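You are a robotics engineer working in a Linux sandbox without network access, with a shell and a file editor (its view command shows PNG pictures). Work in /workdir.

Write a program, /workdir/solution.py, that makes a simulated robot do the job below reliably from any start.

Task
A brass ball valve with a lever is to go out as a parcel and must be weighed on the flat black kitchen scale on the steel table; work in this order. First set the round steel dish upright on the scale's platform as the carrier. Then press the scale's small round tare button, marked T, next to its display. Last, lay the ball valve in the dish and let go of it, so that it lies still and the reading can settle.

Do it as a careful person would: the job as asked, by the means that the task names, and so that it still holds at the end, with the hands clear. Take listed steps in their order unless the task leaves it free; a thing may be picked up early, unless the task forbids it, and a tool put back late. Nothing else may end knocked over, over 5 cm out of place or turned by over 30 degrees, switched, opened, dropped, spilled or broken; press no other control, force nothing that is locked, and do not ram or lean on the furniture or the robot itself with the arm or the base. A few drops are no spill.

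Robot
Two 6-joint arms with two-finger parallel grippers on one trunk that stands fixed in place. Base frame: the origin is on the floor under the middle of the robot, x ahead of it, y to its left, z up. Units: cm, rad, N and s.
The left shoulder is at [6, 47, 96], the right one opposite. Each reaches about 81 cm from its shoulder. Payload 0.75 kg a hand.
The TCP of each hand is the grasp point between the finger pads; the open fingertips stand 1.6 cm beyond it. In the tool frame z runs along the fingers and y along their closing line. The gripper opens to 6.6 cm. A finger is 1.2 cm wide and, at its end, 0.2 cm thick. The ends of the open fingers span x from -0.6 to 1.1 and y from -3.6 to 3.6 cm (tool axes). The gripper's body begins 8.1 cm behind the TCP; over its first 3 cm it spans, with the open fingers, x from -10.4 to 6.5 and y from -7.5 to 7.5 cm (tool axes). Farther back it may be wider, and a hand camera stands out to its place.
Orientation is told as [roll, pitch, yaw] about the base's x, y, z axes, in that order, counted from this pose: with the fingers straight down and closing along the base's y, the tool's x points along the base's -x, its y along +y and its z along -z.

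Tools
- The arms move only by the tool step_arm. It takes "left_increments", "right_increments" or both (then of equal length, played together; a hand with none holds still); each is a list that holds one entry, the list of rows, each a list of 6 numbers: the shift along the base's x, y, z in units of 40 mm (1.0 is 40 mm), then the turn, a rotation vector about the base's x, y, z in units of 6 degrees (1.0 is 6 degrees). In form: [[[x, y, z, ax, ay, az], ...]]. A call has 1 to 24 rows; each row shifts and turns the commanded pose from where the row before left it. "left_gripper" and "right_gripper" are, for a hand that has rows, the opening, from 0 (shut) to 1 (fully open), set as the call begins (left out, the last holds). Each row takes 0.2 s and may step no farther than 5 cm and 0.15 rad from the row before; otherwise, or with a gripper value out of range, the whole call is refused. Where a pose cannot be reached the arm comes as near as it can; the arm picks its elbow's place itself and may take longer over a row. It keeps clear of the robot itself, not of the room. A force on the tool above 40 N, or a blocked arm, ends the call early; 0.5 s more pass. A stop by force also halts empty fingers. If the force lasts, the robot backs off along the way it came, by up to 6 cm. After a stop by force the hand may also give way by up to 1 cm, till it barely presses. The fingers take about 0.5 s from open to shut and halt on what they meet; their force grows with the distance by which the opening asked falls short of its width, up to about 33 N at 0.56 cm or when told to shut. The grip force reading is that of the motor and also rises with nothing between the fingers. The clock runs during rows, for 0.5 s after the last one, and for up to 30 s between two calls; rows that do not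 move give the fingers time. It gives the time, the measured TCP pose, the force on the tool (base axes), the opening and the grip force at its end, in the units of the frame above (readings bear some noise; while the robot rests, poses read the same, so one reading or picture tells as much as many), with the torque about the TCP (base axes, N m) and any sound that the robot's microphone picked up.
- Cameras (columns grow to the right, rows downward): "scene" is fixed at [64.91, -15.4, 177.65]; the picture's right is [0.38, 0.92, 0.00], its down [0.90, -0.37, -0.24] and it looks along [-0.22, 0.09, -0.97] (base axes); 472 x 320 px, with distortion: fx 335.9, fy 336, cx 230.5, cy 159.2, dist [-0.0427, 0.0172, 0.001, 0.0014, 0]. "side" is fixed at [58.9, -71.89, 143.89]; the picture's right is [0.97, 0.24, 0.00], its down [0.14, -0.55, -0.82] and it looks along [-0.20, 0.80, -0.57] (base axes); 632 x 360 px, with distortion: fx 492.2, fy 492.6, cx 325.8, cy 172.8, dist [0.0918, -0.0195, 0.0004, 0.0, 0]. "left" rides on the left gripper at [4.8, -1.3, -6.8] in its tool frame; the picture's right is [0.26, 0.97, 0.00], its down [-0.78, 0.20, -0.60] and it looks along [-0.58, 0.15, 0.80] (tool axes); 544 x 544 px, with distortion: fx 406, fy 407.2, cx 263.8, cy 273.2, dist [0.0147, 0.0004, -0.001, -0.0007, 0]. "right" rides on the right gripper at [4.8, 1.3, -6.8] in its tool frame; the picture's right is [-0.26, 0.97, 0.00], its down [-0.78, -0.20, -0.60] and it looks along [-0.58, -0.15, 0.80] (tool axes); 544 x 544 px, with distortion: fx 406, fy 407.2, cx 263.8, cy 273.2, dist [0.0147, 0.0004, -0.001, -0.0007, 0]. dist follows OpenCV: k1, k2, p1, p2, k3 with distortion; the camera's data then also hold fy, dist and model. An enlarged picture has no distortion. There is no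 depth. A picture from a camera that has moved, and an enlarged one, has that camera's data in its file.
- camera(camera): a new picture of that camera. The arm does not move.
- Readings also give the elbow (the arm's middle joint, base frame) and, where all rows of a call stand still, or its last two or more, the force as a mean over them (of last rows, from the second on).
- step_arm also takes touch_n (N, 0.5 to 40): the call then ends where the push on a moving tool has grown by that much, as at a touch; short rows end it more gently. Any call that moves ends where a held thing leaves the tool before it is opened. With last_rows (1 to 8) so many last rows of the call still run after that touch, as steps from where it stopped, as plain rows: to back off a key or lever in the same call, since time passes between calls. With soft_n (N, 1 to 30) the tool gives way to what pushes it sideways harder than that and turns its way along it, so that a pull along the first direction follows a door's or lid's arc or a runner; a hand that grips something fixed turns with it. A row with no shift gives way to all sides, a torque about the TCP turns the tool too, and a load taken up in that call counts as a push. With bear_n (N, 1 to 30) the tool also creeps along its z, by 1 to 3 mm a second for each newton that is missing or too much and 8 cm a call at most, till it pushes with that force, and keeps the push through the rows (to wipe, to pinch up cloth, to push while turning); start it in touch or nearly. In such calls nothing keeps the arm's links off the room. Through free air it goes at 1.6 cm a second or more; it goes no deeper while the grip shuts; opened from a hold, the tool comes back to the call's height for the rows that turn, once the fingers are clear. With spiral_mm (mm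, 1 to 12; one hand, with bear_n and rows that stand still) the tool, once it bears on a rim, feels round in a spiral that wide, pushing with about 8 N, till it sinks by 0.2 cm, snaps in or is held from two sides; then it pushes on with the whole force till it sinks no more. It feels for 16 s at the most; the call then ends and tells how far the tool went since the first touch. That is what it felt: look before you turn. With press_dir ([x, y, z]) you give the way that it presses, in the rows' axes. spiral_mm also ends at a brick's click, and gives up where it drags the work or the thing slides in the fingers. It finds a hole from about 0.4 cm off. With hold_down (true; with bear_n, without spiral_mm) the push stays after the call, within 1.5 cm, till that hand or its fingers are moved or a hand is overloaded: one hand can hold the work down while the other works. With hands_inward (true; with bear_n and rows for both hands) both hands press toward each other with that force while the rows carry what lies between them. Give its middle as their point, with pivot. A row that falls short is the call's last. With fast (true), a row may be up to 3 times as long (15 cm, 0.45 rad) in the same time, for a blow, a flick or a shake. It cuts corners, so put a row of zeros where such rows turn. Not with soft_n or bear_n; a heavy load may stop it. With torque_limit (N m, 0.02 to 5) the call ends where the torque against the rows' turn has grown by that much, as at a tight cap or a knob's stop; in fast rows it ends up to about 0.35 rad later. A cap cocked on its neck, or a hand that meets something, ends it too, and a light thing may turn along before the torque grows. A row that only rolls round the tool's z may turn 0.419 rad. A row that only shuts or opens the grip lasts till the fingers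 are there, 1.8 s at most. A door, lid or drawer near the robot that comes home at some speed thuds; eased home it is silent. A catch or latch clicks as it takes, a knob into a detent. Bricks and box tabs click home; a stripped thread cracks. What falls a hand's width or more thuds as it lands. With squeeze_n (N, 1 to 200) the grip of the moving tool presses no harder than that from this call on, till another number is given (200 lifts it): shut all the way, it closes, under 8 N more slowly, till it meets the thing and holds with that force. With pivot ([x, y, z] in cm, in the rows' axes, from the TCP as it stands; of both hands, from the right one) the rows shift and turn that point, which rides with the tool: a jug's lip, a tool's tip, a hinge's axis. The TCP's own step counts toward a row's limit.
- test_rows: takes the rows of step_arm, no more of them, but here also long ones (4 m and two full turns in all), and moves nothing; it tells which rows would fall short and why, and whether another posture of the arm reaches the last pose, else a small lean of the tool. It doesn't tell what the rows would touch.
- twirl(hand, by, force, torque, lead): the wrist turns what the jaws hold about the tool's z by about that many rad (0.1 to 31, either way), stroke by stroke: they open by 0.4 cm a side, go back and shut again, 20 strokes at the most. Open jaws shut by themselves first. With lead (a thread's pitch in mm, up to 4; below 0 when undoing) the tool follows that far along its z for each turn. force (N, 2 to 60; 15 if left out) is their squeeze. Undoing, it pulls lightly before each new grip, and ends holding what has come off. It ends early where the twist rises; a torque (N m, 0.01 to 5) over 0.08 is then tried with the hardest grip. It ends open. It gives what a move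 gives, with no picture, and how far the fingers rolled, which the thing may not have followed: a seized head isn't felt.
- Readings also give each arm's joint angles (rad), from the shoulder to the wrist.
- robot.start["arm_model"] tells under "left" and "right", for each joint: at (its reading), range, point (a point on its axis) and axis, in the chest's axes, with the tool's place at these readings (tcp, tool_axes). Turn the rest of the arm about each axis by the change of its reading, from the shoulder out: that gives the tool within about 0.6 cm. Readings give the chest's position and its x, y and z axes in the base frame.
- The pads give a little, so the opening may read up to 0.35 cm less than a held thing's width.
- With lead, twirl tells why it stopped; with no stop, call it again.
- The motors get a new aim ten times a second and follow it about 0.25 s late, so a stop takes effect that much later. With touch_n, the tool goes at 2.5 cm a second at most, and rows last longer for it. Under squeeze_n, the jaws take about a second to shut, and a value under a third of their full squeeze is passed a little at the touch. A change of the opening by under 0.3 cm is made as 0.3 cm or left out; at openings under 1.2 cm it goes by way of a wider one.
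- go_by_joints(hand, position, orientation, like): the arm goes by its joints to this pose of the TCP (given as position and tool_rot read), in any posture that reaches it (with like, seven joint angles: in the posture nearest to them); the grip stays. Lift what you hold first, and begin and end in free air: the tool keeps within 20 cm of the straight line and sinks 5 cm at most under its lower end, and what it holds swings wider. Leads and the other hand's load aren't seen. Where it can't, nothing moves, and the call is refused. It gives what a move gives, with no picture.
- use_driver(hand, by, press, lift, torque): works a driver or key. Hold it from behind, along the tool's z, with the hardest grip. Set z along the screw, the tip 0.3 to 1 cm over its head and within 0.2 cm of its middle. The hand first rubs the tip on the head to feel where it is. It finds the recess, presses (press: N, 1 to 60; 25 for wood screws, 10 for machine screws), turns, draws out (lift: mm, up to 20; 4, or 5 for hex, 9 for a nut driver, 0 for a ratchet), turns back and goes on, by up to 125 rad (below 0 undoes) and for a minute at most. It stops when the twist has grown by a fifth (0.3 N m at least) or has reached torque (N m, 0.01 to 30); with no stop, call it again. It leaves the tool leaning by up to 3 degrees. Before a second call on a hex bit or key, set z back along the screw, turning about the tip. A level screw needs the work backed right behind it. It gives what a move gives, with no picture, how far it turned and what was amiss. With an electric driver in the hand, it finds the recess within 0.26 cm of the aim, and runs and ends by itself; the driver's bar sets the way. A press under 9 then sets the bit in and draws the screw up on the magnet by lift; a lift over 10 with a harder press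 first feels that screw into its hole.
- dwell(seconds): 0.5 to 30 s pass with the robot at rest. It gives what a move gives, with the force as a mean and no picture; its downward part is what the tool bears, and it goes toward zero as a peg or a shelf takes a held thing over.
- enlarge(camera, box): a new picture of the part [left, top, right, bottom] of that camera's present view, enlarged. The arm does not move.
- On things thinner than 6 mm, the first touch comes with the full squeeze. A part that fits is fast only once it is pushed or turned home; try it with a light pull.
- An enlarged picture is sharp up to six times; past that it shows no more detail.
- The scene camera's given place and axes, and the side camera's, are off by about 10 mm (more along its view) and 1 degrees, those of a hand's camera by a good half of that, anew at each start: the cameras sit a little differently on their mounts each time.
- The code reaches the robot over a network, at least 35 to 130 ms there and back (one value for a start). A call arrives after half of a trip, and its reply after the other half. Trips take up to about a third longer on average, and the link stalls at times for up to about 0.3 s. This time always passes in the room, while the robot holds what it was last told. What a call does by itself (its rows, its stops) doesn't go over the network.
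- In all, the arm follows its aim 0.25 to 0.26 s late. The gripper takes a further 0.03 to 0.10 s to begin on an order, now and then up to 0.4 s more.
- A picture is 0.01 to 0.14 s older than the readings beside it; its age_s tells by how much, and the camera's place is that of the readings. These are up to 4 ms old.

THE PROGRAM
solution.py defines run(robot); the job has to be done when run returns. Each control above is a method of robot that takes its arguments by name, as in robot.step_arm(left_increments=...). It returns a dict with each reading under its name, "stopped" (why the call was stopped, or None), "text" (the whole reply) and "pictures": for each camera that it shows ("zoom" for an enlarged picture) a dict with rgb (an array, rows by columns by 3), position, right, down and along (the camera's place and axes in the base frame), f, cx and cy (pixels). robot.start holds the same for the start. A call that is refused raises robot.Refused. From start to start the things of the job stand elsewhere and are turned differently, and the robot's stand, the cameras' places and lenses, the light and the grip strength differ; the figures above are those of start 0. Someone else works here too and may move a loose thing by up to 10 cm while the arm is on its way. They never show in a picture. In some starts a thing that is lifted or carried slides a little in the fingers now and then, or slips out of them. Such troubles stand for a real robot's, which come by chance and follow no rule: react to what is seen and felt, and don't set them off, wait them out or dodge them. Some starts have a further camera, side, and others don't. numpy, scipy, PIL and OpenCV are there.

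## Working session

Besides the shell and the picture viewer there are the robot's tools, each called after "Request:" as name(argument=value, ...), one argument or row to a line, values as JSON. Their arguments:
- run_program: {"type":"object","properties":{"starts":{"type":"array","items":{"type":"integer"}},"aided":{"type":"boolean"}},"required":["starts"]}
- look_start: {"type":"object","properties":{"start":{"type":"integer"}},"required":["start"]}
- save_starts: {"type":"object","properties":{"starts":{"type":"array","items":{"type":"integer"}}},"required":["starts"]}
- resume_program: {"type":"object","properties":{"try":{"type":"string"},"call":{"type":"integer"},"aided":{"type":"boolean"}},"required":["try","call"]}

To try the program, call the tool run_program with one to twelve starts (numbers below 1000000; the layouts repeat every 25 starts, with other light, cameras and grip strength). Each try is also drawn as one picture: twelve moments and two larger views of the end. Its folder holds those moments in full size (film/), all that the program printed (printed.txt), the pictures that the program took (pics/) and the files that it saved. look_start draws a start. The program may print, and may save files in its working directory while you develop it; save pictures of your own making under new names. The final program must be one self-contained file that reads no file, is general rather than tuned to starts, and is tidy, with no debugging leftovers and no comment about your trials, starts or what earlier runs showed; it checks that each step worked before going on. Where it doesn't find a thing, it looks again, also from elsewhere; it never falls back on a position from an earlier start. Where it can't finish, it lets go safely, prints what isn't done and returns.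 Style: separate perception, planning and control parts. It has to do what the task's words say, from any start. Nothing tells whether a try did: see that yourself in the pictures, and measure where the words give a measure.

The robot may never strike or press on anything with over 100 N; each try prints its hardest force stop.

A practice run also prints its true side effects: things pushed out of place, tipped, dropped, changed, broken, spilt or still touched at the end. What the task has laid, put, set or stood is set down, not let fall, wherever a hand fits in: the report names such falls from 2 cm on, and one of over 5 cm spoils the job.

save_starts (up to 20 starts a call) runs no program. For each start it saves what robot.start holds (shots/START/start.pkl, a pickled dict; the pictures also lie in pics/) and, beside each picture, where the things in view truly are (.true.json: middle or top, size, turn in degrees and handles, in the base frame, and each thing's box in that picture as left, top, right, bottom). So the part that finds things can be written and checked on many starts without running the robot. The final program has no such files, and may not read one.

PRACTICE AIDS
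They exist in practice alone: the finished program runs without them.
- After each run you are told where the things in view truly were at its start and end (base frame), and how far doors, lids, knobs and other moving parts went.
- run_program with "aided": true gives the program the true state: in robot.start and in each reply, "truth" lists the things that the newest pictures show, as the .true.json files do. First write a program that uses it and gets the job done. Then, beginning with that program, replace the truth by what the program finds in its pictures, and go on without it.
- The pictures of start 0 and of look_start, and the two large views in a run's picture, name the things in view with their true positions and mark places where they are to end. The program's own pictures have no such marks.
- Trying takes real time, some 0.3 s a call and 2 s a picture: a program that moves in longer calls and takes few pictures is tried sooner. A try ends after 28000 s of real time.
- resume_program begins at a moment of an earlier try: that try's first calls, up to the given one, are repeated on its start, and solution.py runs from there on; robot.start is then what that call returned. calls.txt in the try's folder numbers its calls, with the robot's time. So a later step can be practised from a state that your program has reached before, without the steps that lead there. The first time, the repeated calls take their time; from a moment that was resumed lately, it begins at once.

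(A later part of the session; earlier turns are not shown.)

```bash
cd /workdir && wc -l src/*.py && cat src/c_planning.py
```

```text
  146 src/a_common.py
  624 src/b_perception.py
  576 src/c_planning.py
  163 src/d_control.py
  311 src/e_job.py
 1820 total


# ======================================================================================= Planning
# Every pose of a hand gets a strain: well under 1 when it is easy, and rising steeply toward the
# end of the arm's reach, the joints' limits and anything that the hand could touch.

STRAIN_LIMIT = 14.0
FINGERTIP = shift(-0.47, 0, -1.567)  # the tool's pose, seen from the middle of the fingers' tips


@dataclass
class World:
    """Where things are believed to be."""
    table: float = TABLE_HEIGHT
    scale: np.ndarray = None
    dish: np.ndarray = None
    valve: np.ndarray = None
    bottle: np.ndarray = None
    proven_top: tuple = ()  # the least and greatest x and y that are known to be table

    def without(self, name):
        return replace(self, **{name: None})

    def beside_scale(self, pose):
        """How far a place lies outside the scale's edge, and in which direction."""
        if self.scale is None:
            return np.inf, 0.0
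        inner = np.subtract(SCALE_HALF, SCALE_CORNER)
        local = apply(inverse(self.scale), origin(pose))[:2]
        x, y = local - local.clip(-inner, inner)
        return np.hypot(x, y) - SCALE_CORNER, heading(self.scale) + np.arctan2(y, x)

    def frame(self, name):
        return level_frame(getattr(self, name))

    def carried_to(self, name, frame):
        """A carried thing's pose with its level frame here; the valve hangs as it lay."""
        return frame if name == "dish" else frame @ inverse(self.frame(name)) @ self.valve

    def leave_under(self, name, frame):
        """Take a carried thing to have come to rest straight below this frame."""
        if name == "dish":
            self.dish = self.dish_rests(frame)[0]
        else:
            self.valve = self.carried_to(name, level_frame(frame))
            self.valve[2, 3] = self.valve_height(frame)

    def prove_top(self):
        """Take the box round the three things, wherever they have rested, to be table."""
        corners = np.concatenate([apply(self.scale, slab(((-11.0, 8.5), (11.0, 8.5)), 0, 0)),
                                  circle(origin(self.dish), DISH_RIM, 4),
                                  circle(origin(self.valve), VALVE_HALF, 4)])[:, :2]
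        corners = np.array([*corners, *self.proven_top])
        self.proven_top = corners.min(0), corners.max(0)

    def dish_is_placed(self, tolerance):
        return bool(distance(self.dish, self.scale @ shift(*PAN)) < tolerance)

    def valve_is_in_dish(self):
        return self.valve is not None and distance(self.valve, self.dish) < 4.0

    def valve_is_in_the_way(self):
        """Whether the valve lies in the dish, on the scale or against it."""
        balls, radius = thing_balls("valve")
        over = abs(apply(inverse(self.scale) @ self.valve, balls)[:, :2]) - radius < SCALE_HALF
        return self.valve_is_in_dish() or over.all(1).any()

    def dish_rests(self, pose):
        """How the dish may rest about here: on the table, on the scale or leaning on its edge."""
        beside, outward = self.beside_scale(pose)
        lean = np.arctan2(SCALE_HEIGHT, DISH_FOOT + np.clip(beside, 0.7, DISH_FOOT))
        aslant = shift(0, 0, DISH_FOOT * np.sin(lean)) @ turn("z", outward) @ turn("y", lean)
        rests = ((beside > 1.5, np.eye(4)), (beside < 2.5, shift(0, 0, SCALE_HEIGHT)),
                 (-1.8 < beside < 6.5, aslant))
        return [shift(*origin(pose)[:2], self.table) @ rest for likely, rest in rests if likely]

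    def valve_height(self, pose):
        """The height of the valve's bore when it rests at this place."""
        if self.dish is not None and distance(pose, self.dish) < DISH_FLOOR:
            return self.dish[2, 3] + DISH_FLOOR_HEIGHT + VALVE_BORE_HEIGHT
        return self.table + SCALE_HEIGHT * (self.beside_scale(pose)[0] < 0) + VALVE_BORE_HEIGHT

    def room_for(self, name, poses):
        """The gap between the dish or the valve, at these poses, and the other things."""
        balls, radius = thing_balls(name)
        return replace(self.without(name), table=-np.inf).gap(apply(poses, balls)).min(-1) - radius

    def gap(self, points):
        return np.minimum(self.gap_to_supports(points), self.gap_to_things(points))

    def gap_to_supports(self, points, allowance=0.0):
        """The gap to table and scale; the allowance counts in full only over their tops."""
        gap = points[..., 2] - self.table + allowance
        if self.scale is not None:
            local = apply(inverse(self.scale), points)
            outside = np.maximum(abs(local[..., :2]) - SCALE_HALF + SCALE_CORNER, 0)
            beside, above = np.linalg.norm(outside, axis=-1) - SCALE_CORNER, local[..., 2]
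            over = np.where(above > 0, np.hypot(beside.clip(0), above), 3 * above)
            gap = np.minimum(gap, np.maximum(over + allowance, beside + 0.4 * allowance))
        return gap

    def gap_to_things(self, points):
        gap = np.full(points.shape[:-1], np.inf)
        if self.dish is not None:
            local = apply(inverse(self.dish), points)
            section = np.stack([np.linalg.norm(local[..., :2], axis=-1), local[..., 2]], -1)
            gap = np.minimum(gap, gap_to_bar(section, (6.1, 0.3), (7.2, DISH_HEIGHT), 0.2))
        if self.valve is not None:
            gap = np.minimum(gap, gap_to_valve(apply(inverse(self.valve), points)))
        if self.bottle is not None:
            local = apply(inverse(self.bottle), points)
            local[..., 2] -= local[..., 2].clip(0, BOTTLE_HEIGHT - 1)
            half = BOTTLE_HALF[0] - BOTTLE_HALF[1]
            gap = np.minimum(gap, gap_to_bar(local, (-half, 0, 0), (half, 0, 0), BOTTLE_HALF[1]))
        return gap


def gap_to_bar(points, first, second, radius):
    points, axis = points - first, np.subtract(second, first)
    share = (points @ axis / (axis @ axis)).clip(0, 1)
    return np.linalg.norm(points - share[..., None] * axis, axis=-1) - radius


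def gap_to_lever(points):
    return gap_to_bar(points, (0, 0, 2.8), (3.7, 0, 3.1), 0.8)


def gap_to_valve(points):
    return np.minimum(gap_to_bar(points, (-3.1, 0, 0), (3.1, 0, 0), 1.6), gap_to_lever(points))


def body_balls(opening):
    """Centres and radii of balls round the fingers' roots, the rail, the camera and the wrist."""
    balls = [(0, side * (opening / 2 + 0.7), -6.0, 1.8) for side in (-1, 1)]
    balls += [(x, y, -9.2, 1.2) for x in (-1.5, 1.5) for y in (-6.4, -3.6, 3.6, 6.4)]
    balls += [(5.2, y, -7.5, 1.2) for y in (-1.4, 0.0, 1.4)]
    balls += [(0, 0, -10.5, 3.3), (-7.8, 0, -11.0, 3.2), (0, 0, -15.5, 3.5), (0, 0, -21.0, 4.5)]
    return np.array(balls)[:, :3], np.array(balls)[:, 3]


def hand_balls(opening):
    """The hand as balls in the tool frame: centres, radii, and how near the table each may come."""
    fingers = finger_corners(opening, (0.0, 1.5, 3.0, 5.0))
    allowance = np.broadcast_to(np.array([1.5, 0.9, 0.3, 0.0])[:, None, None], fingers.shape[:-1])
    centres, radii = body_balls(opening)
    return (np.concatenate([fingers.reshape(-1, 3), centres]),
            np.r_[np.zeros(allowance.size), radii], np.r_[allowance.ravel(), 0 * radii])


def thing_balls(name):
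    """The dish or the valve as centres and radii of balls in its own frame."""
    if name == "dish":
        rims = [circle((0, 0, DISH_HEIGHT - 0.3), DISH_RIM - 0.3, 16), circle((0, 0, 0.3), 5.9, 16)]
        return np.concatenate(rims), 0.3
    return np.array([(-3.0, 0, 0), (0, 0, 0), (3.0, 0, 0), (3.0, 0, 2.0)]), VALVE_RADIUS


class Linkage:
    """An arm's geometry. The joints: waist, shoulder, elbow, forearm roll, wrist bend and roll."""
    UPPER_ARM, FOREARM, HAND = 30.585, 30.005, 19.97

    def __init__(self, shoulder):
        self.shoulder = np.asarray(shoulder, float)
        self.skew = np.zeros(3)  # the turn from the tool's axes as they read to the true ones

    def as_read(self, tool):
        return twisted(tool, -self.skew)

    def stretch(self, reading):
        return np.linalg.norm(apply(reading, (0, 0, -self.HAND)) - self.shoulder, axis=-1)

    def bearing(self, pose):
        offset = origin(pose) - self.shoulder
        return np.arctan2(offset[..., 1], offset[..., 0])

    def joints(self, reading):
        a, b = self.UPPER_ARM, self.FOREARM
        x, y, z = np.moveaxis(apply(reading, (0, 0, -self.HAND)) - self.shoulder, -1, 0)
        span = self.stretch(reading).clip(5.0, a + b - 0.01)
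        waist = np.arctan2(y, x)
        slope = np.arctan2(z, np.hypot(x, y))
        shoulder = slope + np.arccos((a * a + span ** 2 - b * b) / (2 * a * span))
        elbow = np.arccos((span ** 2 - a * a - b * b) / (2 * a * b))
        wrist = turn("y", shoulder - elbow) @ turn("z", -waist) @ reading @ turn("y", -np.pi / 2)
        return np.stack([waist, shoulder, elbow, np.arctan2(wrist[..., 1, 0], -wrist[..., 2, 0]),
                         np.arccos(wrist[..., 0, 0].clip(-1, 1)),
                         np.arctan2(wrist[..., 0, 1], wrist[..., 0, 2])], -1)

    def reading(self, joints):
        waist, shoulder, elbow, forearm, bend, roll = np.moveaxis(joints, -1, 0)
        return (shift(*self.shoulder) @ turn("z", waist) @ turn("y", -shoulder)
                @ shift(self.UPPER_ARM, 0, 0) @ turn("y", elbow) @ shift(self.FOREARM, 0, 0)
                @ turn("x", forearm) @ turn("y", bend) @ turn("x", roll) @ shift(self.HAND, 0, 0)
                @ turn("y", np.pi / 2))

    def strain(self, tool, daring=False):
        """With daring, the arm may straighten nearly all the way."""
        reading = self.as_read(tool)
        stretch = self.stretch(reading)
        _, _, _, forearm, bend, roll = np.moveaxis(self.joints(reading), -1, 0)
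        return (barrier(stretch - 56.2, 1.3 if daring else 0.7) + barrier(30 - stretch, 2.0)
                + barrier(0.36 - bend, 0.06) + barrier(bend - 1.98, 0.06)
                + barrier(abs(forearm) - 1.6, 0.15) + barrier(abs(roll) - 2.5, 0.14))


def barrier(excess, width):
    return np.exp(np.minimum(excess / width, 12.0))


def strain(arm, world, tools, opening, margin=0.0, load=None, daring=False):
    """The strain of tool poses; margin is extra room to keep, load the Grip on a carried thing."""
    flat = tools.reshape(-1, 4, 4)
    total = arm.strain(flat, daring)
    centres, radii, allowance = hand_balls(opening)
    reachable = np.flatnonzero(total < 20 * STRAIN_LIMIT)
    for part in (reachable[first:first + 4000] for first in range(0, len(reachable), 4000)):
        points = apply(flat[part], centres).reshape(-1, 3)
        gap = np.minimum(world.gap_to_supports(points, np.tile(allowance, len(part))),
                         world.gap_to_things(points)).reshape(-1, len(radii)) - radii
        total[part] += barrier(1.2 + margin - gap.min(1), 0.5)
        if load is not None:
            balls, radius = thing_balls(load.name)
            points = apply(flat[part] @ inverse(load.hold), balls).reshape(-1, 3)
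            gap = world.gap(points).reshape(-1, len(balls)) - radius
            total[part] += barrier(load.room - gap.min(1), 0.25)
    return total.reshape(tools.shape[:-2])


@dataclass
class Grip:
    """A way to hold a thing; the tool's poses are given in the thing's level frame."""
    name: str
    take: np.ndarray  # as the fingers shut
    lift: np.ndarray  # as the thing leaves its support
    hold: np.ndarray  # when the thing, sagging a little or lined up by the pads, hangs level
    opening: float  # on the way in
    width: tuple  # the least and most that the shut fingers may read
    room: float  # to be kept round the carried thing, which may slide down or droop
    doubt: float  # how much less it is liked than the best of grips

    def raised(self, tool, final=False):
        """The tool's pose as it carries the thing above this one; the valve has a rim to clear."""
        extra = DISH_DEPTH - 0.3 if final and self.name == "valve" else 0.4
        return shift(0, 0, self.room + extra) @ tool

    @property
    def release(self):
        """The opening on the way out, when the thing lies midway between the fingers."""
        return min(self.opening, NARROW_OPENING)


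def dish_grips(dish):
    """Grips on the dish's wall; some slant along it to gain reach, and let it hang lower."""
    as_it_rests, grips = inverse(level_frame(dish)) @ dish, []
    for angle, roll, slant in zip(*grid(np.arange(0, 360, 15), (-90, 90), (0, -28, 28))):
        slanted = slant != 0
        take, hold = (turn("z", angle * DEG) @ shift(-7.0, 0, height)
                      @ leaning(0, lean * DEG, roll * DEG)
                      @ turn("y", slant * DEG) @ shift(-0.35, 0, 0)
                      for height, lean in ((3.35, 15), (3.35 + 0.5 * slanted, 19)))
        grips.append(Grip("dish", as_it_rests @ take, as_it_rests @ hold, hold, 4.2, (0.08, 0.9),
                          2.8, 3.0 * slanted))
    return grips


def crossing(place, way, lean, askew):
    """The tool with its pads across the valve at a place along it."""
    return shift(place, 0, 0) @ leaning(way + askew, lean) @ shift(-0.25, 0, -0.6)


def pinching(overlap, way, lean, askew):
    """The tool with its tips just past both corners of the valve's end, and clear of its flanks."""
    corner = VALVE_FLAT * abs(np.sin(askew))
    tips = shift(corner + overlap, -np.tan(askew) * (corner + overlap / 2), -0.35)
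    return (turn("z", way) @ shift(0.15 - VALVE_HALF, 0, 0) @ turn("z", askew) @ tips
            @ leaning(0.0, lean) @ FINGERTIP)


def valve_holds(upright, plain):
    """Ways to hold the valve: a function from askew to the tool, askew, opening, width and doubt.

    Unless plain, some are narrow, some are askew, so that the pads line the valve up as they shut,
    and some pinch just its end to gain reach. On its side, it offers only the leverless end.
    """
    places = [(-2.95, 0.0), (0.0, 1.5), (2.95, 1.5)] if upright else [(-2.65, 0.0)]
    styles = [(0, FULL_OPENING), (0, NARROW_OPENING)]
    styles += [(askew, FULL_OPENING) for askew in (-10, 10, -20, 20, -30, 30, -40, 40)]
    for (place, doubt), way, lean in itertools.product(places, (0, np.pi), range(0, 57, 7)):
        tool = functools.partial(crossing, place, way, lean * DEG)
        for askew, opening in styles[:1 if plain else 8 if place else 6]:
            yield (tool, askew * DEG, opening, 2 * (VALVE_FLAT if place else VALVE_RADIUS),
                   doubt + (lean * DEG) ** 2 + (askew / 13) ** 2)
    ends = [] if plain else [0, np.pi] if upright else [0]
    for overlap, way, lean in itertools.product((1.4, 0.9), ends, (42, 49, 56, 60)):
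        tool = functools.partial(pinching, overlap, way, lean * DEG)
        for askew, opening in styles:
            yield (tool, askew * DEG, opening, 2 * VALVE_FLAT,
                   3.0 / overlap ** 2 + (lean * DEG) ** 2 + (askew / 22) ** 2)


def valve_grips(valve, plain=False):
    """Those ways to hold the valve that keep off its lever. On its side, it droops when carried."""
    upright, into_valve, grips = is_upright(valve), inverse(valve) @ level_frame(valve), []
    for tool, askew, opening, width, doubt in valve_holds(upright, plain):
        take, hold = tool(askew), tool(0.0)
        tools = into_valve @ np.stack([take, hold])
        fingers = finger_corners(width + 0.2, np.arange(6.0)).reshape(-1, 3)
        centres, radii = body_balls(width)
        if (gap_to_lever(apply(tools, fingers)).min() > 0.3
                and (gap_to_valve(apply(tools, centres)) - radii).min() > 1.6):
            grips.append(Grip("valve", take, take, hold, opening, (2.1, 3.8),
                              2.1 if upright else 4.6, doubt + 0.5 * (FULL_OPENING - opening)))
    return grips


def grips_for(name, pose, plain=False):
    return dish_grips(pose) if name == "dish" else valve_grips(pose, plain)


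def backed_off(tool):
    """The pose from which the open fingers go in, and to which they come out."""
    return shift(0, 0, 1.8) @ tool @ shift(0, 0, -5.0)


def crowding(world, before, after):
    """The cost of the valve's coming up against other things as it swings on the table."""
    needed = np.minimum(world.room_for("valve", before), 0.6)
    return 8.0 * (needed - world.room_for("valve", after)).clip(0)


def handling_strain(arm, world, grip, places, taking=False, final=False):
    """The strain of taking a thing at these places, or of setting it down there."""
    tools = places @ (grip.take if taking else grip.hold)
    poses = np.stack([tools, grip.raised(tools, final), backed_off(tools)])
    if not taking:
        return strain(arm, world, poses, grip.release).max(0)
    if grip.name == "dish":
        return strain(arm, world, poses, grip.opening).max(0)
    return (strain(arm, world, poses, grip.opening, daring=True).max(0)
            + crowding(world, places, tools @ inverse(grip.hold)))


def final_places(world, name):
    """Where the thing may end, and how much less each place is liked than the very middle."""
    yaws = np.arange(0, 360, 10) * DEG
    if name == "dish":
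        return shift(*apply(world.scale, PAN)) @ turn("z", yaws), 0 * yaws
    yaw, along, across = grid(yaws, (-0.9, 0.0, 0.9), (-1.2, 0.0, 1.2))
    middle = shift(*origin(world.dish)[:2], world.valve_height(world.dish))
    return middle @ turn("z", yaw) @ shift(along, across, 0), 1.5 * along ** 2 + 0.5 * across ** 2


def spare_places(arms, world, name):
    """Free places on the table where one hand can leave a thing for the other, with their doubt."""
    low, high = world.proven_top
    x, y = grid(*(np.arange(first + 4.0, last - 4.0, 2.0) for first, last in zip(low, high)))
    places = shift(x, y, world.table + VALVE_BORE_HEIGHT * (name == "valve"))
    places = (places[:, None] @ turn("z", np.arange(0, 360, 15) * DEG)).reshape(-1, 4, 4)
    balls, radius = thing_balls(name)
    points, room = apply(places, balls), world.room_for(name, places)
    overhang = np.maximum(low - points[..., :2], points[..., :2] - high).max((1, 2)) + radius
    doubt = barrier(2.0 - room, 0.8) + barrier(overhang - 2.0, 1.2)
    if name == "valve":  # it rolls if it falls, so it is best kept well inside the table's edge
        doubt += 0.15 * (overhang + 8.0).clip(0)
    farness = np.max([distance(places, shift(*arm.shoulder)) for arm in arms.values()], 0)
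    chosen = [index for index in np.argsort(farness + 3 * doubt) if room[index] > 1.2][:1000]
    return places[chosen], doubt[chosen]


@dataclass
class Transfer:
    hand: str
    grip: Grip
    place: np.ndarray
    final: bool
    cost: float


class TransferPlanner:
    """Chooses hand, grip and place that bring a thing to its goal, or where another hand can.

    With aside, the thing is only put out of the way.
    """
    RELAY_COST = 5.0

    def __init__(self, arms, world, name, aside=False):
        self.arms, self.world, self.name, self.aside = arms, world.without(name), name, aside
        self.pose = getattr(world, name)
        self.as_set_down = world.carried_to(name, np.eye(4))
        self.finals, self.final_doubt = final_places(world, name)
        self.spares, self.spare_doubt = spare_places(arms, world, name)

    def costs(self, hand, grip, places, taking=False, final=False):
        cost = handling_strain(self.arms[hand], self.world, grip, places, taking, final)
        return np.where(cost < STRAIN_LIMIT, cost, np.inf)

    def swing(self, hand, grip, places):
        """The cost of carrying to these places, by the way and by the roll of the wrist."""
        arm = self.arms[hand]
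        first, last = (arm.joints(arm.as_read(tools))[..., 5]
                       for tools in (level_frame(self.pose) @ grip.lift, places @ grip.hold))
        roll = abs(last - first)
        return np.where(roll < 3.2, 0.2 * roll + 0.02 * distance(self.pose, places), np.inf)

    def finish(self, hand, grip, onward=False):
        cost = self.costs(hand, grip, self.finals, final=True) + self.final_doubt
        cost += 0.0 if onward else self.swing(hand, grip, self.finals)
        return Transfer(hand, grip, self.finals[cost.argmin()], True, cost.min())

    def onward(self):
        """For each spare place, the least cost of going on from there to the goal."""
        onward = np.full(len(self.spares), 2 * STRAIN_LIMIT if self.aside else np.inf)
        grips = grips_for(self.name, self.as_set_down, plain=True)
        for hand, grip in itertools.product(self.arms, grips):
            rest = grip.doubt + self.finish(hand, grip, onward=True).cost
            better = onward > rest
            onward[better] = np.minimum(
                onward[better], rest + self.costs(hand, grip, self.spares[better], taking=True))
        return onward

    def relay(self, hand, grip):
        rest = self.onward + self.spare_doubt + self.swing(hand, grip, self.spares)
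        useful = np.argsort(rest)[:max(1, np.isfinite(rest).sum())]
        cost = self.RELAY_COST + rest[useful] + self.costs(hand, grip, self.spares[useful])
        return Transfer(hand, grip, self.spares[useful[cost.argmin()]], False, cost.min())

    def plan(self, favourite=None):
        """The best transfer from where the thing is, or None; its cost is that of the taking."""
        takes = [(grip.doubt + float(self.costs(hand, grip, level_frame(self.pose), taking=True)),
                  hand, grip) for hand in self.arms for grip in grips_for(self.name, self.pose)]
        takes.sort(key=lambda take: take[0])
        ways = [] if self.aside else [(self.finish, 0.0)]
        ways += [(self.relay, self.RELAY_COST)] if len(self.spares) else []
        best, least = None, np.inf
        for (way, floor), (cost, hand, grip) in itertools.product(ways, takes):
            bonus = 1.5 * (hand == favourite)
            if cost + floor - bonus < least:
                transfer = way(hand, grip)
                if cost + transfer.cost - bonus < least:
                    best, least = replace(transfer, cost=cost), cost + transfer.cost - bonus
        return best


@dataclass
class Spin:
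    """A push of the shut fingers that swings the valve round on its foot."""
    hand: str
    path: np.ndarray  # tool poses in the valve's level frame; the first is clear of the valve
    cost: float  # of the push and of taking the valve afterward


def valve_pushes():
    """Contacts on the valve's nuts and ends (x inward), and the poses that pushes lead it through.

    The valve turns about a point beyond its middle, the farther out the less leverage a push has.
    """
    contacts = [shift(x, side * VALVE_FLAT, -0.2) @ turn("z", -side * np.pi / 2)
                for x in (-3.3, 3.3) for side in (-1, 1)]
    contacts += [turn("z", end) @ shift(-VALVE_HALF, 0, -0.2) for end in (0, np.pi)]
    pushes = []
    for contact, slant in itertools.product(contacts, (-35 * DEG, 0.0, 35 * DEG)):
        force = (contact @ turn("z", slant))[:3, 0]
        leverage = np.cross(origin(contact), force)[2]
        if abs(leverage) > 2.0:
            centre = shift(*np.cross((0, 0, VALVE_DRAG_RADIUS ** 2 / leverage), force))
            for arc in np.sign(leverage) * np.arange(25, 90, 15) * DEG:
                swing = turn("z", np.linspace(0, arc, 6))
                pushes.append((contact, centre @ swing @ inverse(centre)))
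    return map(np.array, zip(*pushes))


def taking_outlook(arms, world, places):
    """The cost of taking the valve at these places, rising gently where it is out of reach."""
    others = world.without("valve")
    cost = np.min([grip.doubt + handling_strain(arm, others, grip, places, taking=True)
                   for arm in arms.values() for grip in valve_grips(world.valve)], 0)
    return np.minimum(cost, 8.0) + 4.0 * np.log(np.maximum(cost / 8.0, 1.0))


def plan_spin(arms, world):
    """The push that best turns the valve to where a hand can take it, or None."""
    frame, others = level_frame(world.valve), world.without("valve")
    contacts, motions = valve_pushes()
    outlook = taking_outlook(arms, world, frame @ motions[:, -2:]).mean(1)
    outlook += 0.5 * abs(heading(motions[:, -1])) + crowding(world, frame, frame @ motions).max(1)

    push, way, lean = grid(range(len(contacts)), np.arange(-30, 31, 10) * DEG,
                           np.r_[25:50:8, 52:59:2] * DEG)
    frames = frame @ motions[push][:, [0, *range(6)]]
    tips = frames @ contacts[push, None] @ shift(np.r_[-2.2, [-0.3] * 6], 0, 0)
    into_valve = inverse(frames @ inverse(frame) @ world.valve)
    fingers = finger_corners(0.0, np.arange(6.0)).reshape(-1, 3)
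    spins = []
    for hand, arm in arms.items():
        direction = arm.bearing(frame) + way
        axes = leaning(direction, lean)[:, None]
        tools = shift(*np.moveaxis(origin(tips), -1, 0)) @ axes @ FINGERTIP
        entry = np.stack([tools[:, 0], backed_off(tools[:, 0])], 1)
        cost = np.c_[strain(arm, world, entry, 0.0, daring=True),
                     strain(arm, others, tools, 0.0, daring=True)].max(1)
        facing = np.cos(heading(tips) - direction[:, None]).min(1)
        lever = gap_to_lever(apply(into_valve @ tools, fingers)).min((1, 2))
        cost[(cost > STRAIN_LIMIT) | (facing < 0.25) | (lever < 0.4)] = np.inf
        cost = 0.5 * cost + outlook[push] + way ** 2
        spins.append(Spin(hand, inverse(frame) @ tools[cost.argmin()], cost.min()))
    best = min(spins, key=lambda spin: spin.cost)
    return best if np.isfinite(best.cost) else None


def plan_handling(arms, world, name, aside=False, favourite=None):
    """The Transfer to make next, a Spin where the valve lies too awkwardly for one, or None."""
    transfer = TransferPlanner(arms, world, name, aside).plan(favourite)
    if name == "valve" and (not transfer or transfer.cost > 6.0):
        spin = plan_spin(arms, world)
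        if spin and (not transfer or spin.cost + 2.5 < min(transfer.cost, 12.0)):
            return spin
    return transfer


def plan_press(arms, world):
    """The hand and the tool's pose with the shut fingers' tip on the tare button."""
    options = []
    for hand, arm in arms.items():
        button = world.scale @ shift(*BUTTON)
        way, lean = grid(np.arange(-60, 61, 15) * DEG, np.arange(0, 41, 5) * DEG)
        tools = shift(*origin(button)) @ leaning(arm.bearing(button) + way, lean) @ FINGERTIP
        cost = strain(arm, world, np.stack([tools, shift(0, 0, 4.0) @ tools]), 0.0).max(0)
        cost += 0.3 * way ** 2 + 4 * lean ** 2
        options.append((cost.min(), hand, tools[cost.argmin()]))
    cost, hand, tool = min(options, key=lambda option: option[0])
    if cost > STRAIN_LIMIT:
        raise Setback("no hand reaches the tare button")
    return hand, tool


def plan_viewpoint(arm, world, mount, target, reach, like=None):
    """A tool pose from which the camera sees a point from about reach cm, above the fingertips."""
    way, lean, factor = grid(np.arange(-90, 91, 15) * DEG, np.arange(-20, 46, 5) * DEG,
                             (1, 1.2, 1.5, 1.9))
    place = shift(*target)
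    in_tool = apply(mount, np.outer(reach * factor, (-0.03, -0.19, 0.98)))
    tools = place @ leaning(arm.bearing(place) + way, lean) @ shift(*-in_tool.T)
    cost = strain(arm, world, tools, FULL_OPENING, margin=2.5) + 2 * (factor - 1) + 1.5 * lean ** 2
    sight = np.linspace(origin(tools @ mount), target, 14, axis=1)
    cost += barrier(2.0 - World(bottle=world.bottle).gap_to_things(sight[:, :-4]).min(1), 1.0)
    cost += 0.4 * (abs(way) if like is None else angle_between(like, tools))
    if cost.min() > STRAIN_LIMIT:
        raise Setback("no place to look from")
    return tools[cost.argmin()]


def plan_route(arm, world, start, goal, opening, load=None):
    """Tool poses to pass on the way to a goal. A carried thing stays level and low."""
    random = np.random.default_rng(0)
    steps = np.linspace(0, 1, 13)[1:]
    margin = 0.0 if load else 1.0
    ends = strain(arm, world, np.stack([start, goal]), opening, margin, load)
    for stops, count in ((1, 300), (2, 1500)):
        boldness = np.linspace(0, 1, count)[:, None, None]
        vias = blend(start, goal, np.sort(random.uniform(0.1, 0.9, (count, stops))))
        vias[..., :3, 3] += boldness * random.normal((0, 0, 2), (10, 10, 4), (count, stops, 3))
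        tilt = 0.0 if load else 0.3
        twists = boldness * random.normal(0, (tilt, tilt, 0.9 * stops), (count, stops, 3))
        knots = np.array([(start, *between, goal) for between in twisted(vias, twists)])
        paths = blend(knots[:, :-1, None], knots[:, 1:, None], steps).reshape(count, -1, 4, 4)
        strains = strain(arm, world, paths, opening, margin, load)
        legs = (np.linalg.norm(np.diff(origin(knots), axis=1), axis=-1)
                + 10 * angle_between(knots[:, :-1], knots[:, 1:]))
        rise = paths[..., 2, 3] - min(start[2, 3], goal[2, 3])
        effort = strains + (0.5 * rise if load else 0.0)
        cost = ((1 + effort.reshape(count, stops + 1, -1).mean(-1)) * legs).sum(1)
        cost[strains.max(1) > max(STRAIN_LIMIT / 2, 1.3 * ends.max())] = np.inf
        if np.isfinite(cost.min()):
            return list(knots[cost.argmin(), 1:])
    raise Setback("no free way for the hand")
```

```bash
cd /workdir && cat src/e_job.py src/d_control.py
```

```text
# ======================================================================================== The job

class Scout:
    """Keeps the world up to date by looking."""

    def __init__(self, robot, body, world):
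        self.eyes, self.body, self.arms, self.world = Eyes(robot), body, body.arms, world
        self.calibrated = False
        self.missed = {}

    def look(self, arm, target, reach, like=None):
        if arm.hand not in self.eyes.mounts:
            self.eyes.from_hand(arm)
        mount = self.eyes.mounts[arm.hand]
        self.body.travel(arm, plan_viewpoint(arm, self.world, mount, target, reach, like))
        arm.set_opening(FULL_OPENING)
        return self.eyes.from_hand(arm)

    def sight(self, name, view, by_hand, target=None):
        camera = (1.5 if self.calibrated else 3.5) * DEG * by_hand
        height = 0.1 if self.calibrated and not by_hand else 0.5
        return sight(self.world, name, view, spreads(camera=camera, height=height), target)

    def note(self, name, view, by_hand, target=None):
        """Look for a thing in a view and keep its place; tells whether it was found."""
        fit = self.sight(name, view, by_hand, target)
        if fit:
            setattr(self.world, name, fit.pose)
        return bool(fit)

    def note_bottle(self, views):
        pose = find_bottle(views, self.world.table)
        if pose is not None:
            self.world.bottle = pose

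    def survey(self, by_hand=False):
        """Find all three things from home: by the fixed cameras if they can, unless by_hand."""
        self.body.go_home()
        missing = ["scale", "dish", "valve"]
        for camera in self.eyes.fixed:
            if missing and not by_hand:
                view = self.eyes.from_room(camera)
                missing = [name for name in missing if not self.note(name, view, False)]
        for name in missing:
            self.search(name)
        if not self.calibrated:
            self.calibrate()

    def search(self, name):
        """Sweep the table with the hands' cameras for a thing, beginning at its last place."""
        last = getattr(self.world, name)
        places = [] if last is None else [origin(last)]
        places += [np.array((x, y, self.world.table)) for y in (0, -22, 22) for x in (46, 66)]
        for place in places:
            view = self.look(self.body.nearest_arm(shift(*place)), place, 36.0)
            found = self.note(name, view, True, place)
            self.body.go_home()
            if found:
                return
        raise Setback(f"the {name} is nowhere to be seen")

    def calibrate(self):
        """Learn from the scale how each hand's camera and the fixed ones truly stand."""
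        world, poses = self.world, {}
        self.note_bottle([self.eyes.from_hand(arm) for arm in self.arms.values()])
        for hand, arm in self.arms.items():
            for reach in (34.0, 44.0):
                view = past(self.look(arm, origin(world.scale), reach), "dish", world.dish)
                fit = find_scale(view, world.scale, spreads(4 * DEG, 1.6, 0.9, 0.6 * DEG))
                if fit and hand in self.eyes.proven:
                    break
            else:
                raise Setback(f"the {hand} camera doesn't show its fingers and the scale clearly")
            arm.skew = rotation_between(arm.measured(), twisted(arm.pose(), fit.camera_turn))
            poses[hand] = fit.pose
            self.body.go_home()
        world.scale = poses[self.body.nearest_arm(world.scale).hand]
        world.table = world.scale[2, 3] - SCALE_HEIGHT
        for camera in list(self.eyes.fixed):
            self.eyes.register(camera, world.scale)
        world.dish = None
        self.calibrated = True
        self.survey()
        hand_views = [self.eyes.from_hand(arm) for arm in self.arms.values()]
        self.note_bottle([*self.eyes.latest.values(), *hand_views])

    def inspect(self, arm, name):
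        """Measure a thing, and a bottle that stands near it, with the hand that is to handle it."""
        world = self.world
        if world.bottle is not None and distance(world.bottle, getattr(world, name)) < 20:
            self.note_bottle([self.look(arm, apply(world.bottle, (0, 0, 4.0)), 32.0)])
        for reach in {"dish": (27.0, 38.0), "valve": (21.0, 34.0)}[name]:
            if self.note(name, self.look(arm, origin(getattr(world, name)), reach), True):
                return
        raise Setback(f"the {name} is no longer where it was seen")

    def follow(self, name, arm, in_front=None):
        """Check that a thing near the hand is still in its place, and refine that; gives its shift.

        in_front is the name and pose of a thing that hides a part of it. Where the hand sees too
        little, the fixed cameras do the check. A thing that was missed at a place before, and has
        been found there again since, is taken to be there.
        """
        last, missed = getattr(self.world, name), False
        for camera in (arm.hand, *self.eyes.fixed):
            view = self.eyes.past_hand(camera, arm)
            view = past(view, *in_front) if in_front else view
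            if can_follow(name, view, last):
                pose = follow(name, view, last)
                if pose is not None and camera == arm.hand:
                    setattr(self.world, name, pose)
                    return shift(*(origin(pose) - origin(last))[:2], 0)
                missed = pose is None or distance(pose, last) > 1.3
                if not (missed and in_front):
                    break
        if missed and (name not in self.missed or distance(self.missed[name], last) > 2):
            self.missed[name] = last
            raise Setback(f"the {name} is not where it was seen")
        return np.eye(4)

    def display_is_zero(self, expected):
        """Read the display; None if it can't be read.

        A hand's camera decides, unless a fixed one already sees what is expected.
        """
        middle = apply(self.world.scale, DISPLAY)
        for camera in self.eyes.latest:
            view = self.eyes.close_up(camera, middle, 9.0)
            fit = view and self.sight("scale", view, False)
            if fit and read_display(view, fit.pose) == expected:
                return expected
        view = self.look(self.arms[plan_press(self.arms, self.world)[0]], middle, 20.0)
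        fit = self.sight("scale", view, True)
        self.body.go_home()
        if fit:
            view.pose = twisted(view.pose, fit.camera_turn, view.pivot)
        return fit and read_display(view, fit.pose)


class Job:
    """The steps. Each round looks how things stand and does what is next, or does it again."""
    MOST_ROUNDS, MOST_SETBACKS = 36, 16

    def __init__(self, robot):
        self.robot, self.world = robot, World()
        self.body = Body(robot, self.world)
        self.arms = self.body.arms
        self.scout = Scout(robot, self.body, self.world)
        self.placed = self.tared = self.laid = False
        self.clicks = 0  # how often the button had clicked when the scale was tared
        self.lowered = set()  # the things that were set down at their goal, not let fall there
        self.load = None  # while a thing is held: the arm, the grip and where it may be set down

    def run(self):
        setbacks = 0
        for _ in range(self.MOST_ROUNDS):
            try:
                self.let_go()
                if self.step():
                    print("Done: the valve lies in the dish on the tared scale.")
                    return
            except (Setback, self.robot.Refused) as setback:
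                print("Setback:", setback)
                setbacks += 1
                if setbacks == self.MOST_SETBACKS:
                    break
        with contextlib.suppress(Setback, self.robot.Refused):
            self.let_go()
            self.body.go_home()
        steps = {"setting the dish on the scale": self.placed, "taring the scale": self.tared,
                 "laying the valve in the dish": self.laid}
        print("Not done:", ", ".join(step for step, done in steps.items() if not done))

    def at_goal(self):
        """The things that were set down at their goal and are seen to be there."""
        seen = {"dish": self.world.dish_is_placed(2.2 if self.tared else 1.6),
                "valve": self.world.valve_is_in_dish()}
        return {name for name in self.lowered if seen[name]}

    def step(self):
        """Look how things stand and do the next thing; tells whether all is done."""
        self.scout.survey()
        if self.at_goal() != self.lowered:
            self.scout.survey(by_hand=True)
        self.world.prove_top()
        self.placed = "dish" in self.at_goal()
        self.tared &= self.placed and self.body.clicks() == self.clicks
        if not self.tared and self.world.valve_is_in_the_way():
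            self.handle("valve", aside=True)
        elif not self.placed:
            self.handle("dish")
        elif not self.tared:
            self.tare()
        elif "valve" not in self.at_goal():
            self.handle("valve")
        else:
            self.robot.dwell(seconds=2.0)
            self.tared = self.laid = not self.scout.display_is_zero(expected=False)
        return self.laid

    def tare(self):
        world = self.world
        hand, tool = plan_press(self.arms, world)
        arm = self.arms[hand]
        view = self.scout.look(arm, apply(world.scale, np.add(DISPLAY, BUTTON) / 2), 20.0, tool)
        if not self.scout.note("scale", view, True):
            raise Setback("the scale is no longer where it was seen")
        tool = plan_press({hand: arm}, world)[1]
        arm.set_opening(0.0)
        self.body.travel(arm, shift(0, 0, 4.0) @ tool)
        tool = self.scout.follow("scale", arm, ("dish", world.dish)) @ tool
        arm.move([shift(0, 0, 1.2) @ tool], 0.7, tolerance=0.3)
        earlier = self.body.clicks()
        arm.feel_down(shift(0, 0, -1.0) @ tool, 0.8)
        arm.move([shift(0, 0, 4.0) @ tool], 1.0)
        self.body.go_home()
        self.clicks, zero = self.body.clicks(), self.scout.display_is_zero(expected=True)
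        self.tared = self.clicks > earlier if zero is None else zero
        if not self.tared:
            raise Setback("the scale did not take the tare")

    def handle(self, name, aside=False):
        """Bring the dish or the valve a step nearer to its goal, or put it aside."""
        plan = plan_handling(self.arms, self.world, name, aside)
        arm = self.arms[plan.hand] if plan else self.body.nearest_arm(getattr(self.world, name))
        self.scout.inspect(arm, name)
        plan = plan_handling(self.arms, self.world, name, aside, arm.hand)
        if not plan:
            raise Setback(f"no hand can take the {name} where it is")
        if plan.hand != arm.hand:
            self.body.go_home()
            arm = self.arms[plan.hand]
        if isinstance(plan, Spin):
            self.spin(arm, plan.path)
        else:
            self.take(arm, plan.grip)
            self.put(arm, plan.grip, plan.place, plan.final)

    def approach(self, arm, name, tool, opening):
        """Bring the hand to a pose given in a thing's level frame, watching the thing meanwhile."""
        arm.set_opening(opening)
        self.body.travel(arm, backed_off(self.world.frame(name) @ tool))
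        for share, tolerance in ((0.45, np.inf), (0.0, 0.45)):
            self.scout.follow(name, arm)
            goal = self.world.frame(name) @ tool
            arm.move([blend(goal, backed_off(goal), share)], 0.8, tolerance)

    def spin(self, arm, path):
        self.approach(arm, "valve", path[0], 0.0)
        tools = self.world.frame("valve") @ path
        arm.move(tools[1:], 0.45)
        arm.move([shift(0, 0, 0.5) @ tools[-1] @ shift(0, 0, -2.0), backed_off(tools[-1])], 1.0)

    def take(self, arm, grip):
        self.approach(arm, grip.name, grip.take, grip.opening)
        tool = self.world.frame(grip.name) @ grip.lift
        self.load = arm, grip, tool
        self.lowered.discard(grip.name)
        arm.set_opening(0.0)
        width = arm.width()
        if not grip.width[0] < width < grip.width[1]:
            raise Setback(f"the fingers did not shut on the {grip.name} as they should")
        arm.loaded = True
        arm.move([grip.raised(tool)], 0.7, tolerance=0.7)
        if not arm.holds_something() or abs(arm.width() - width) > 0.35:
            raise Setback(f"the {grip.name} slipped as it was lifted")

    def put(self, arm, grip, place, final):
        name, world = grip.name, self.world
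        self.body.travel(arm, grip.raised(place @ grip.hold, final), grip, tolerance=0.7)
        if not arm.holds_something():
            raise Setback(f"the {name} slipped out of the fingers")
        if final:
            held = name, world.carried_to(name, arm.pose() @ inverse(grip.hold))
            place = self.scout.follow("scale" if name == "dish" else "dish", arm, held) @ place
        self.load = arm, grip, place @ grip.hold
        self.let_go()
        if final:
            self.lowered.add(name)

    def let_go(self):
        """Set down what a hand holds, and bring hands that are among the things up out of them."""
        if self.load:
            arm, grip, tool = self.load
            opening = grip.release if arm.loaded else grip.opening
            if arm.loaded:
                if arm.holds_something():
                    self.set_down(arm, grip, tool)
                self.world.leave_under(grip.name, arm.pose() @ inverse(grip.hold))
            arm.ease()
            arm.set_opening(opening)
            self.load = None
            arm.move([backed_off(arm.pose())], 1.0)
        for arm in self.arms.values():
            if arm.pose()[2, 3] < self.world.table + 4.5:
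                arm.move([backed_off(arm.pose())], 1.0)

    def set_down(self, arm, grip, tool):
        """Lower a held thing till it rests: at the given pose if it can, else where it is."""
        if distance(arm.pose(), tool) > 2.0:
            try:
                self.body.travel(arm, grip.raised(tool), grip)
            except Setback:
                tool = shift(0, 0, tool[2, 3] - arm.pose()[2, 3]) @ arm.pose()
        arm.feel_down(shift(0, 0, -1.5) @ tool, 0.6)


def run(robot):
    Job(robot).run()


# ======================================================================================== Control

class Arm(Linkage):
    """Moves one hand. Each joint is aimed past its goal by what it gives to weight and friction."""
    SLACK = np.array([0.002, 0.0, 0.007, 0.002, 0.004, 0.002])
    SAG, LOAD_SAG, SHOULDER_SLACK = 5.9e-4, 2.0e-4, 4.2e-4  # for each cm that the wrist is out

    def __init__(self, robot, hand):
        side = 1 if hand == "left" else -1
        super().__init__(np.add(robot.start["chest position"], (6.0, 47.0 * side, 0.0)))
        self.robot, self.hand = robot, hand
        self.home = shift(29.0, 33.0 * side, 110.0) @ leaning(0.0, 0.0)
        self.state = robot.start
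        self.opening = FULL_OPENING
        self.loaded = False
        self.stalls = self.clicks = 0
        self.rebase()

    def measured(self):
        pose = shift(*self.state[f"{self.hand}_position"])
        pose[:3, :3] = Rotation.from_euler("xyz", self.state[f"{self.hand}_tool_rot"]).as_matrix()
        return pose @ turn("y", np.pi)

    def pose(self):
        return twisted(self.measured(), self.skew)

    def width(self):
        return self.state[f"{self.hand}_gripper_width"]

    def holds_something(self):
        return self.opening == 0.0 and self.width() > 0.1

    def overshot(self, joints):
        """The pose to aim at so that the joints come to rest at these angles."""
        out = self.UPPER_ARM * np.cos(joints[1]) + self.FOREARM * np.cos(joints[1] - joints[2])
        give = self.SLACK * self.way
        give[1] = out * (self.SAG + self.LOAD_SAG * self.loaded + self.SHOULDER_SLACK * self.way[1])
        return self.reading(joints + give)

    def rebase(self):
        """Take the commanded pose to lie where the tool is, as it does after a stop."""
        self.aim, self.way = self.measured(), np.zeros(6)
        neutral = self.overshot(self.joints(self.aim))
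        self.offset = origin(self.aim) - origin(neutral)
        self.tilt = inverse(shift(*self.offset) @ neutral) @ self.aim

    def aims_for(self, tools, since):
        """The commands that make the tool pass these poses, coming from the pose since."""
        last, aims = self.joints(self.as_read(since)), []
        for joints in self.joints(self.as_read(tools)):
            moving = abs(joints - last) > 0.0015
            self.way = np.where(moving, np.sign(joints - last), self.way)
            last = np.where(moving, joints, last)
            aims.append(shift(*self.offset) @ self.overshot(joints) @ self.tilt)
        return aims

    def send(self, aims, **options):
        """Command the tool through these poses, a row for each; tells whether it got through.

        With the arm stretched, the joints' friction alone may read as an overload and stall it.
        A few such stalls leave the caller to go on; any other stop is a setback.
        """
        rows = []
        for aim in aims:
            step, twist = origin(aim) - origin(self.aim), rotation_between(self.aim, aim)
            count = 1 + int(max(np.linalg.norm(step) / 4.5, np.linalg.norm(twist) / 0.14))
            rows += [(np.r_[step / 4.0, twist / (6 * DEG)] / count).tolist()] * count
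            self.aim = aim
        for first in range(0, len(rows), 24):
            options[f"{self.hand}_increments"] = [rows[first:first + 24]]
            self.state = self.robot.step_arm(**options)
            self.clicks += "click" in str(self.state.get("heard"))
            stop = self.state["stopped"]
            if stop or "out of reach" in self.state["text"]:
                self.rebase()
                self.stalls += 1
                if stop and "force" in stop and self.stretch(self.aim) > 53 and self.stalls <= 6:
                    return False
                self.stalls = 0
                raise Setback(f"the {self.hand} arm was held up: {stop or 'out of reach'}")
        self.stalls = 0
        return True

    def glide(self, knots, pace):
        """Command a smooth way through the poses, at about pace cm a row."""
        ends = np.stack([self.pose(), *knots])
        shifts = np.linalg.norm(np.diff(origin(ends), axis=0), axis=1)
        turns = angle_between(ends[:-1], ends[1:])
        legs = np.maximum(shifts / pace, turns / min(0.1, 0.06 * pace)) + 1e-6
        marks = np.r_[0, np.cumsum(legs)]
        even = np.linspace(0, 1, int(1.25 * marks[-1]) + 2)[1:]
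        along = marks[-1] * (even - 0.4 * np.sin(2 * np.pi * even) / (2 * np.pi))
        leg = np.searchsorted(marks, along).clip(1, len(legs)) - 1
        tools = blend(ends[leg], ends[leg + 1], (along - marks[leg]) / legs[leg])
        while not self.send(self.aims_for(np.concatenate([tools, tools[-1:]]), self.pose())):
            tools = tools[np.linalg.norm(origin(tools) - origin(self.pose()), axis=1).argmin():]

    def move(self, knots, pace, tolerance=np.inf):
        """Go through the poses and learn from the miss; try twice more to get within tolerance."""
        goal = knots[-1]
        for attempt in range(3):
            self.glide([goal] if attempt else knots, pace)
            miss = origin(goal) - origin(self.pose())
            if np.linalg.norm(miss) > (1.6 if attempt == 2 else 3.5):
                raise Setback(f"the {self.hand} hand did not get to its goal")
            self.offset += 0.7 * miss
            askew = inverse(shift(*miss) @ self.pose()) @ goal
            self.tilt = self.tilt @ blend(np.eye(4), askew, 0.7)
            if np.linalg.norm(miss) < tolerance:
                return

    def feel_down(self, lowest, press):
        """Sink toward a pose, till the tool meets something and stays press cm behind its aim."""
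        last = self.pose()
        for above in np.arange(last[2, 3] - lowest[2, 3] - 0.4, -press - 0.4, -0.4):
            goal = shift(0, 0, above) @ lowest
            self.send(self.aims_for(blend(last, goal, (0.5, 1.0)), last))
            last, miss = goal, origin(goal) - origin(self.pose())
            if -miss[2] > press:
                return
            if -miss[2] < 0.3:
                self.offset[:2] += 0.4 * miss[:2]

    def ease(self):
        """Stop pressing and bearing, without moving."""
        self.way, self.loaded = np.zeros(6), False
        self.send(self.aims_for(self.pose()[None], self.pose()))

    def set_opening(self, opening):
        if opening != self.opening or (opening and abs(self.width() - opening) > 0.5):
            self.opening = opening
            while not self.send([self.aim] * 4, **{f"{self.hand}_gripper": opening / FULL_OPENING}):
                continue


class Body:
    """Both arms, moved along planned routes through the world as it is believed to be."""

    def __init__(self, robot, world):
        self.arms = {hand: Arm(robot, hand) for hand in HANDS}
        self.world = world

    def clicks(self):
        return sum(arm.clicks for arm in self.arms.values())

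    def nearest_arm(self, pose):
        return min(self.arms.values(), key=lambda arm: distance(pose, shift(*arm.shoulder)))

    def travel(self, arm, goal, load=None, tolerance=np.inf):
        if load:
            others = self.world.without(load.name)
            route = plan_route(arm, others, arm.pose(), goal, arm.width(), load)
        else:
            route = plan_route(arm, self.world, arm.pose(), goal, arm.opening)
        arm.move(route, 1.6 if load else 3.0, tolerance)

    def go_home(self):
        for arm in self.arms.values():
            if np.linalg.norm(origin(arm.pose()) - origin(arm.home)) > 3:
                self.travel(arm, arm.home)
            arm.set_opening(FULL_OPENING)
```

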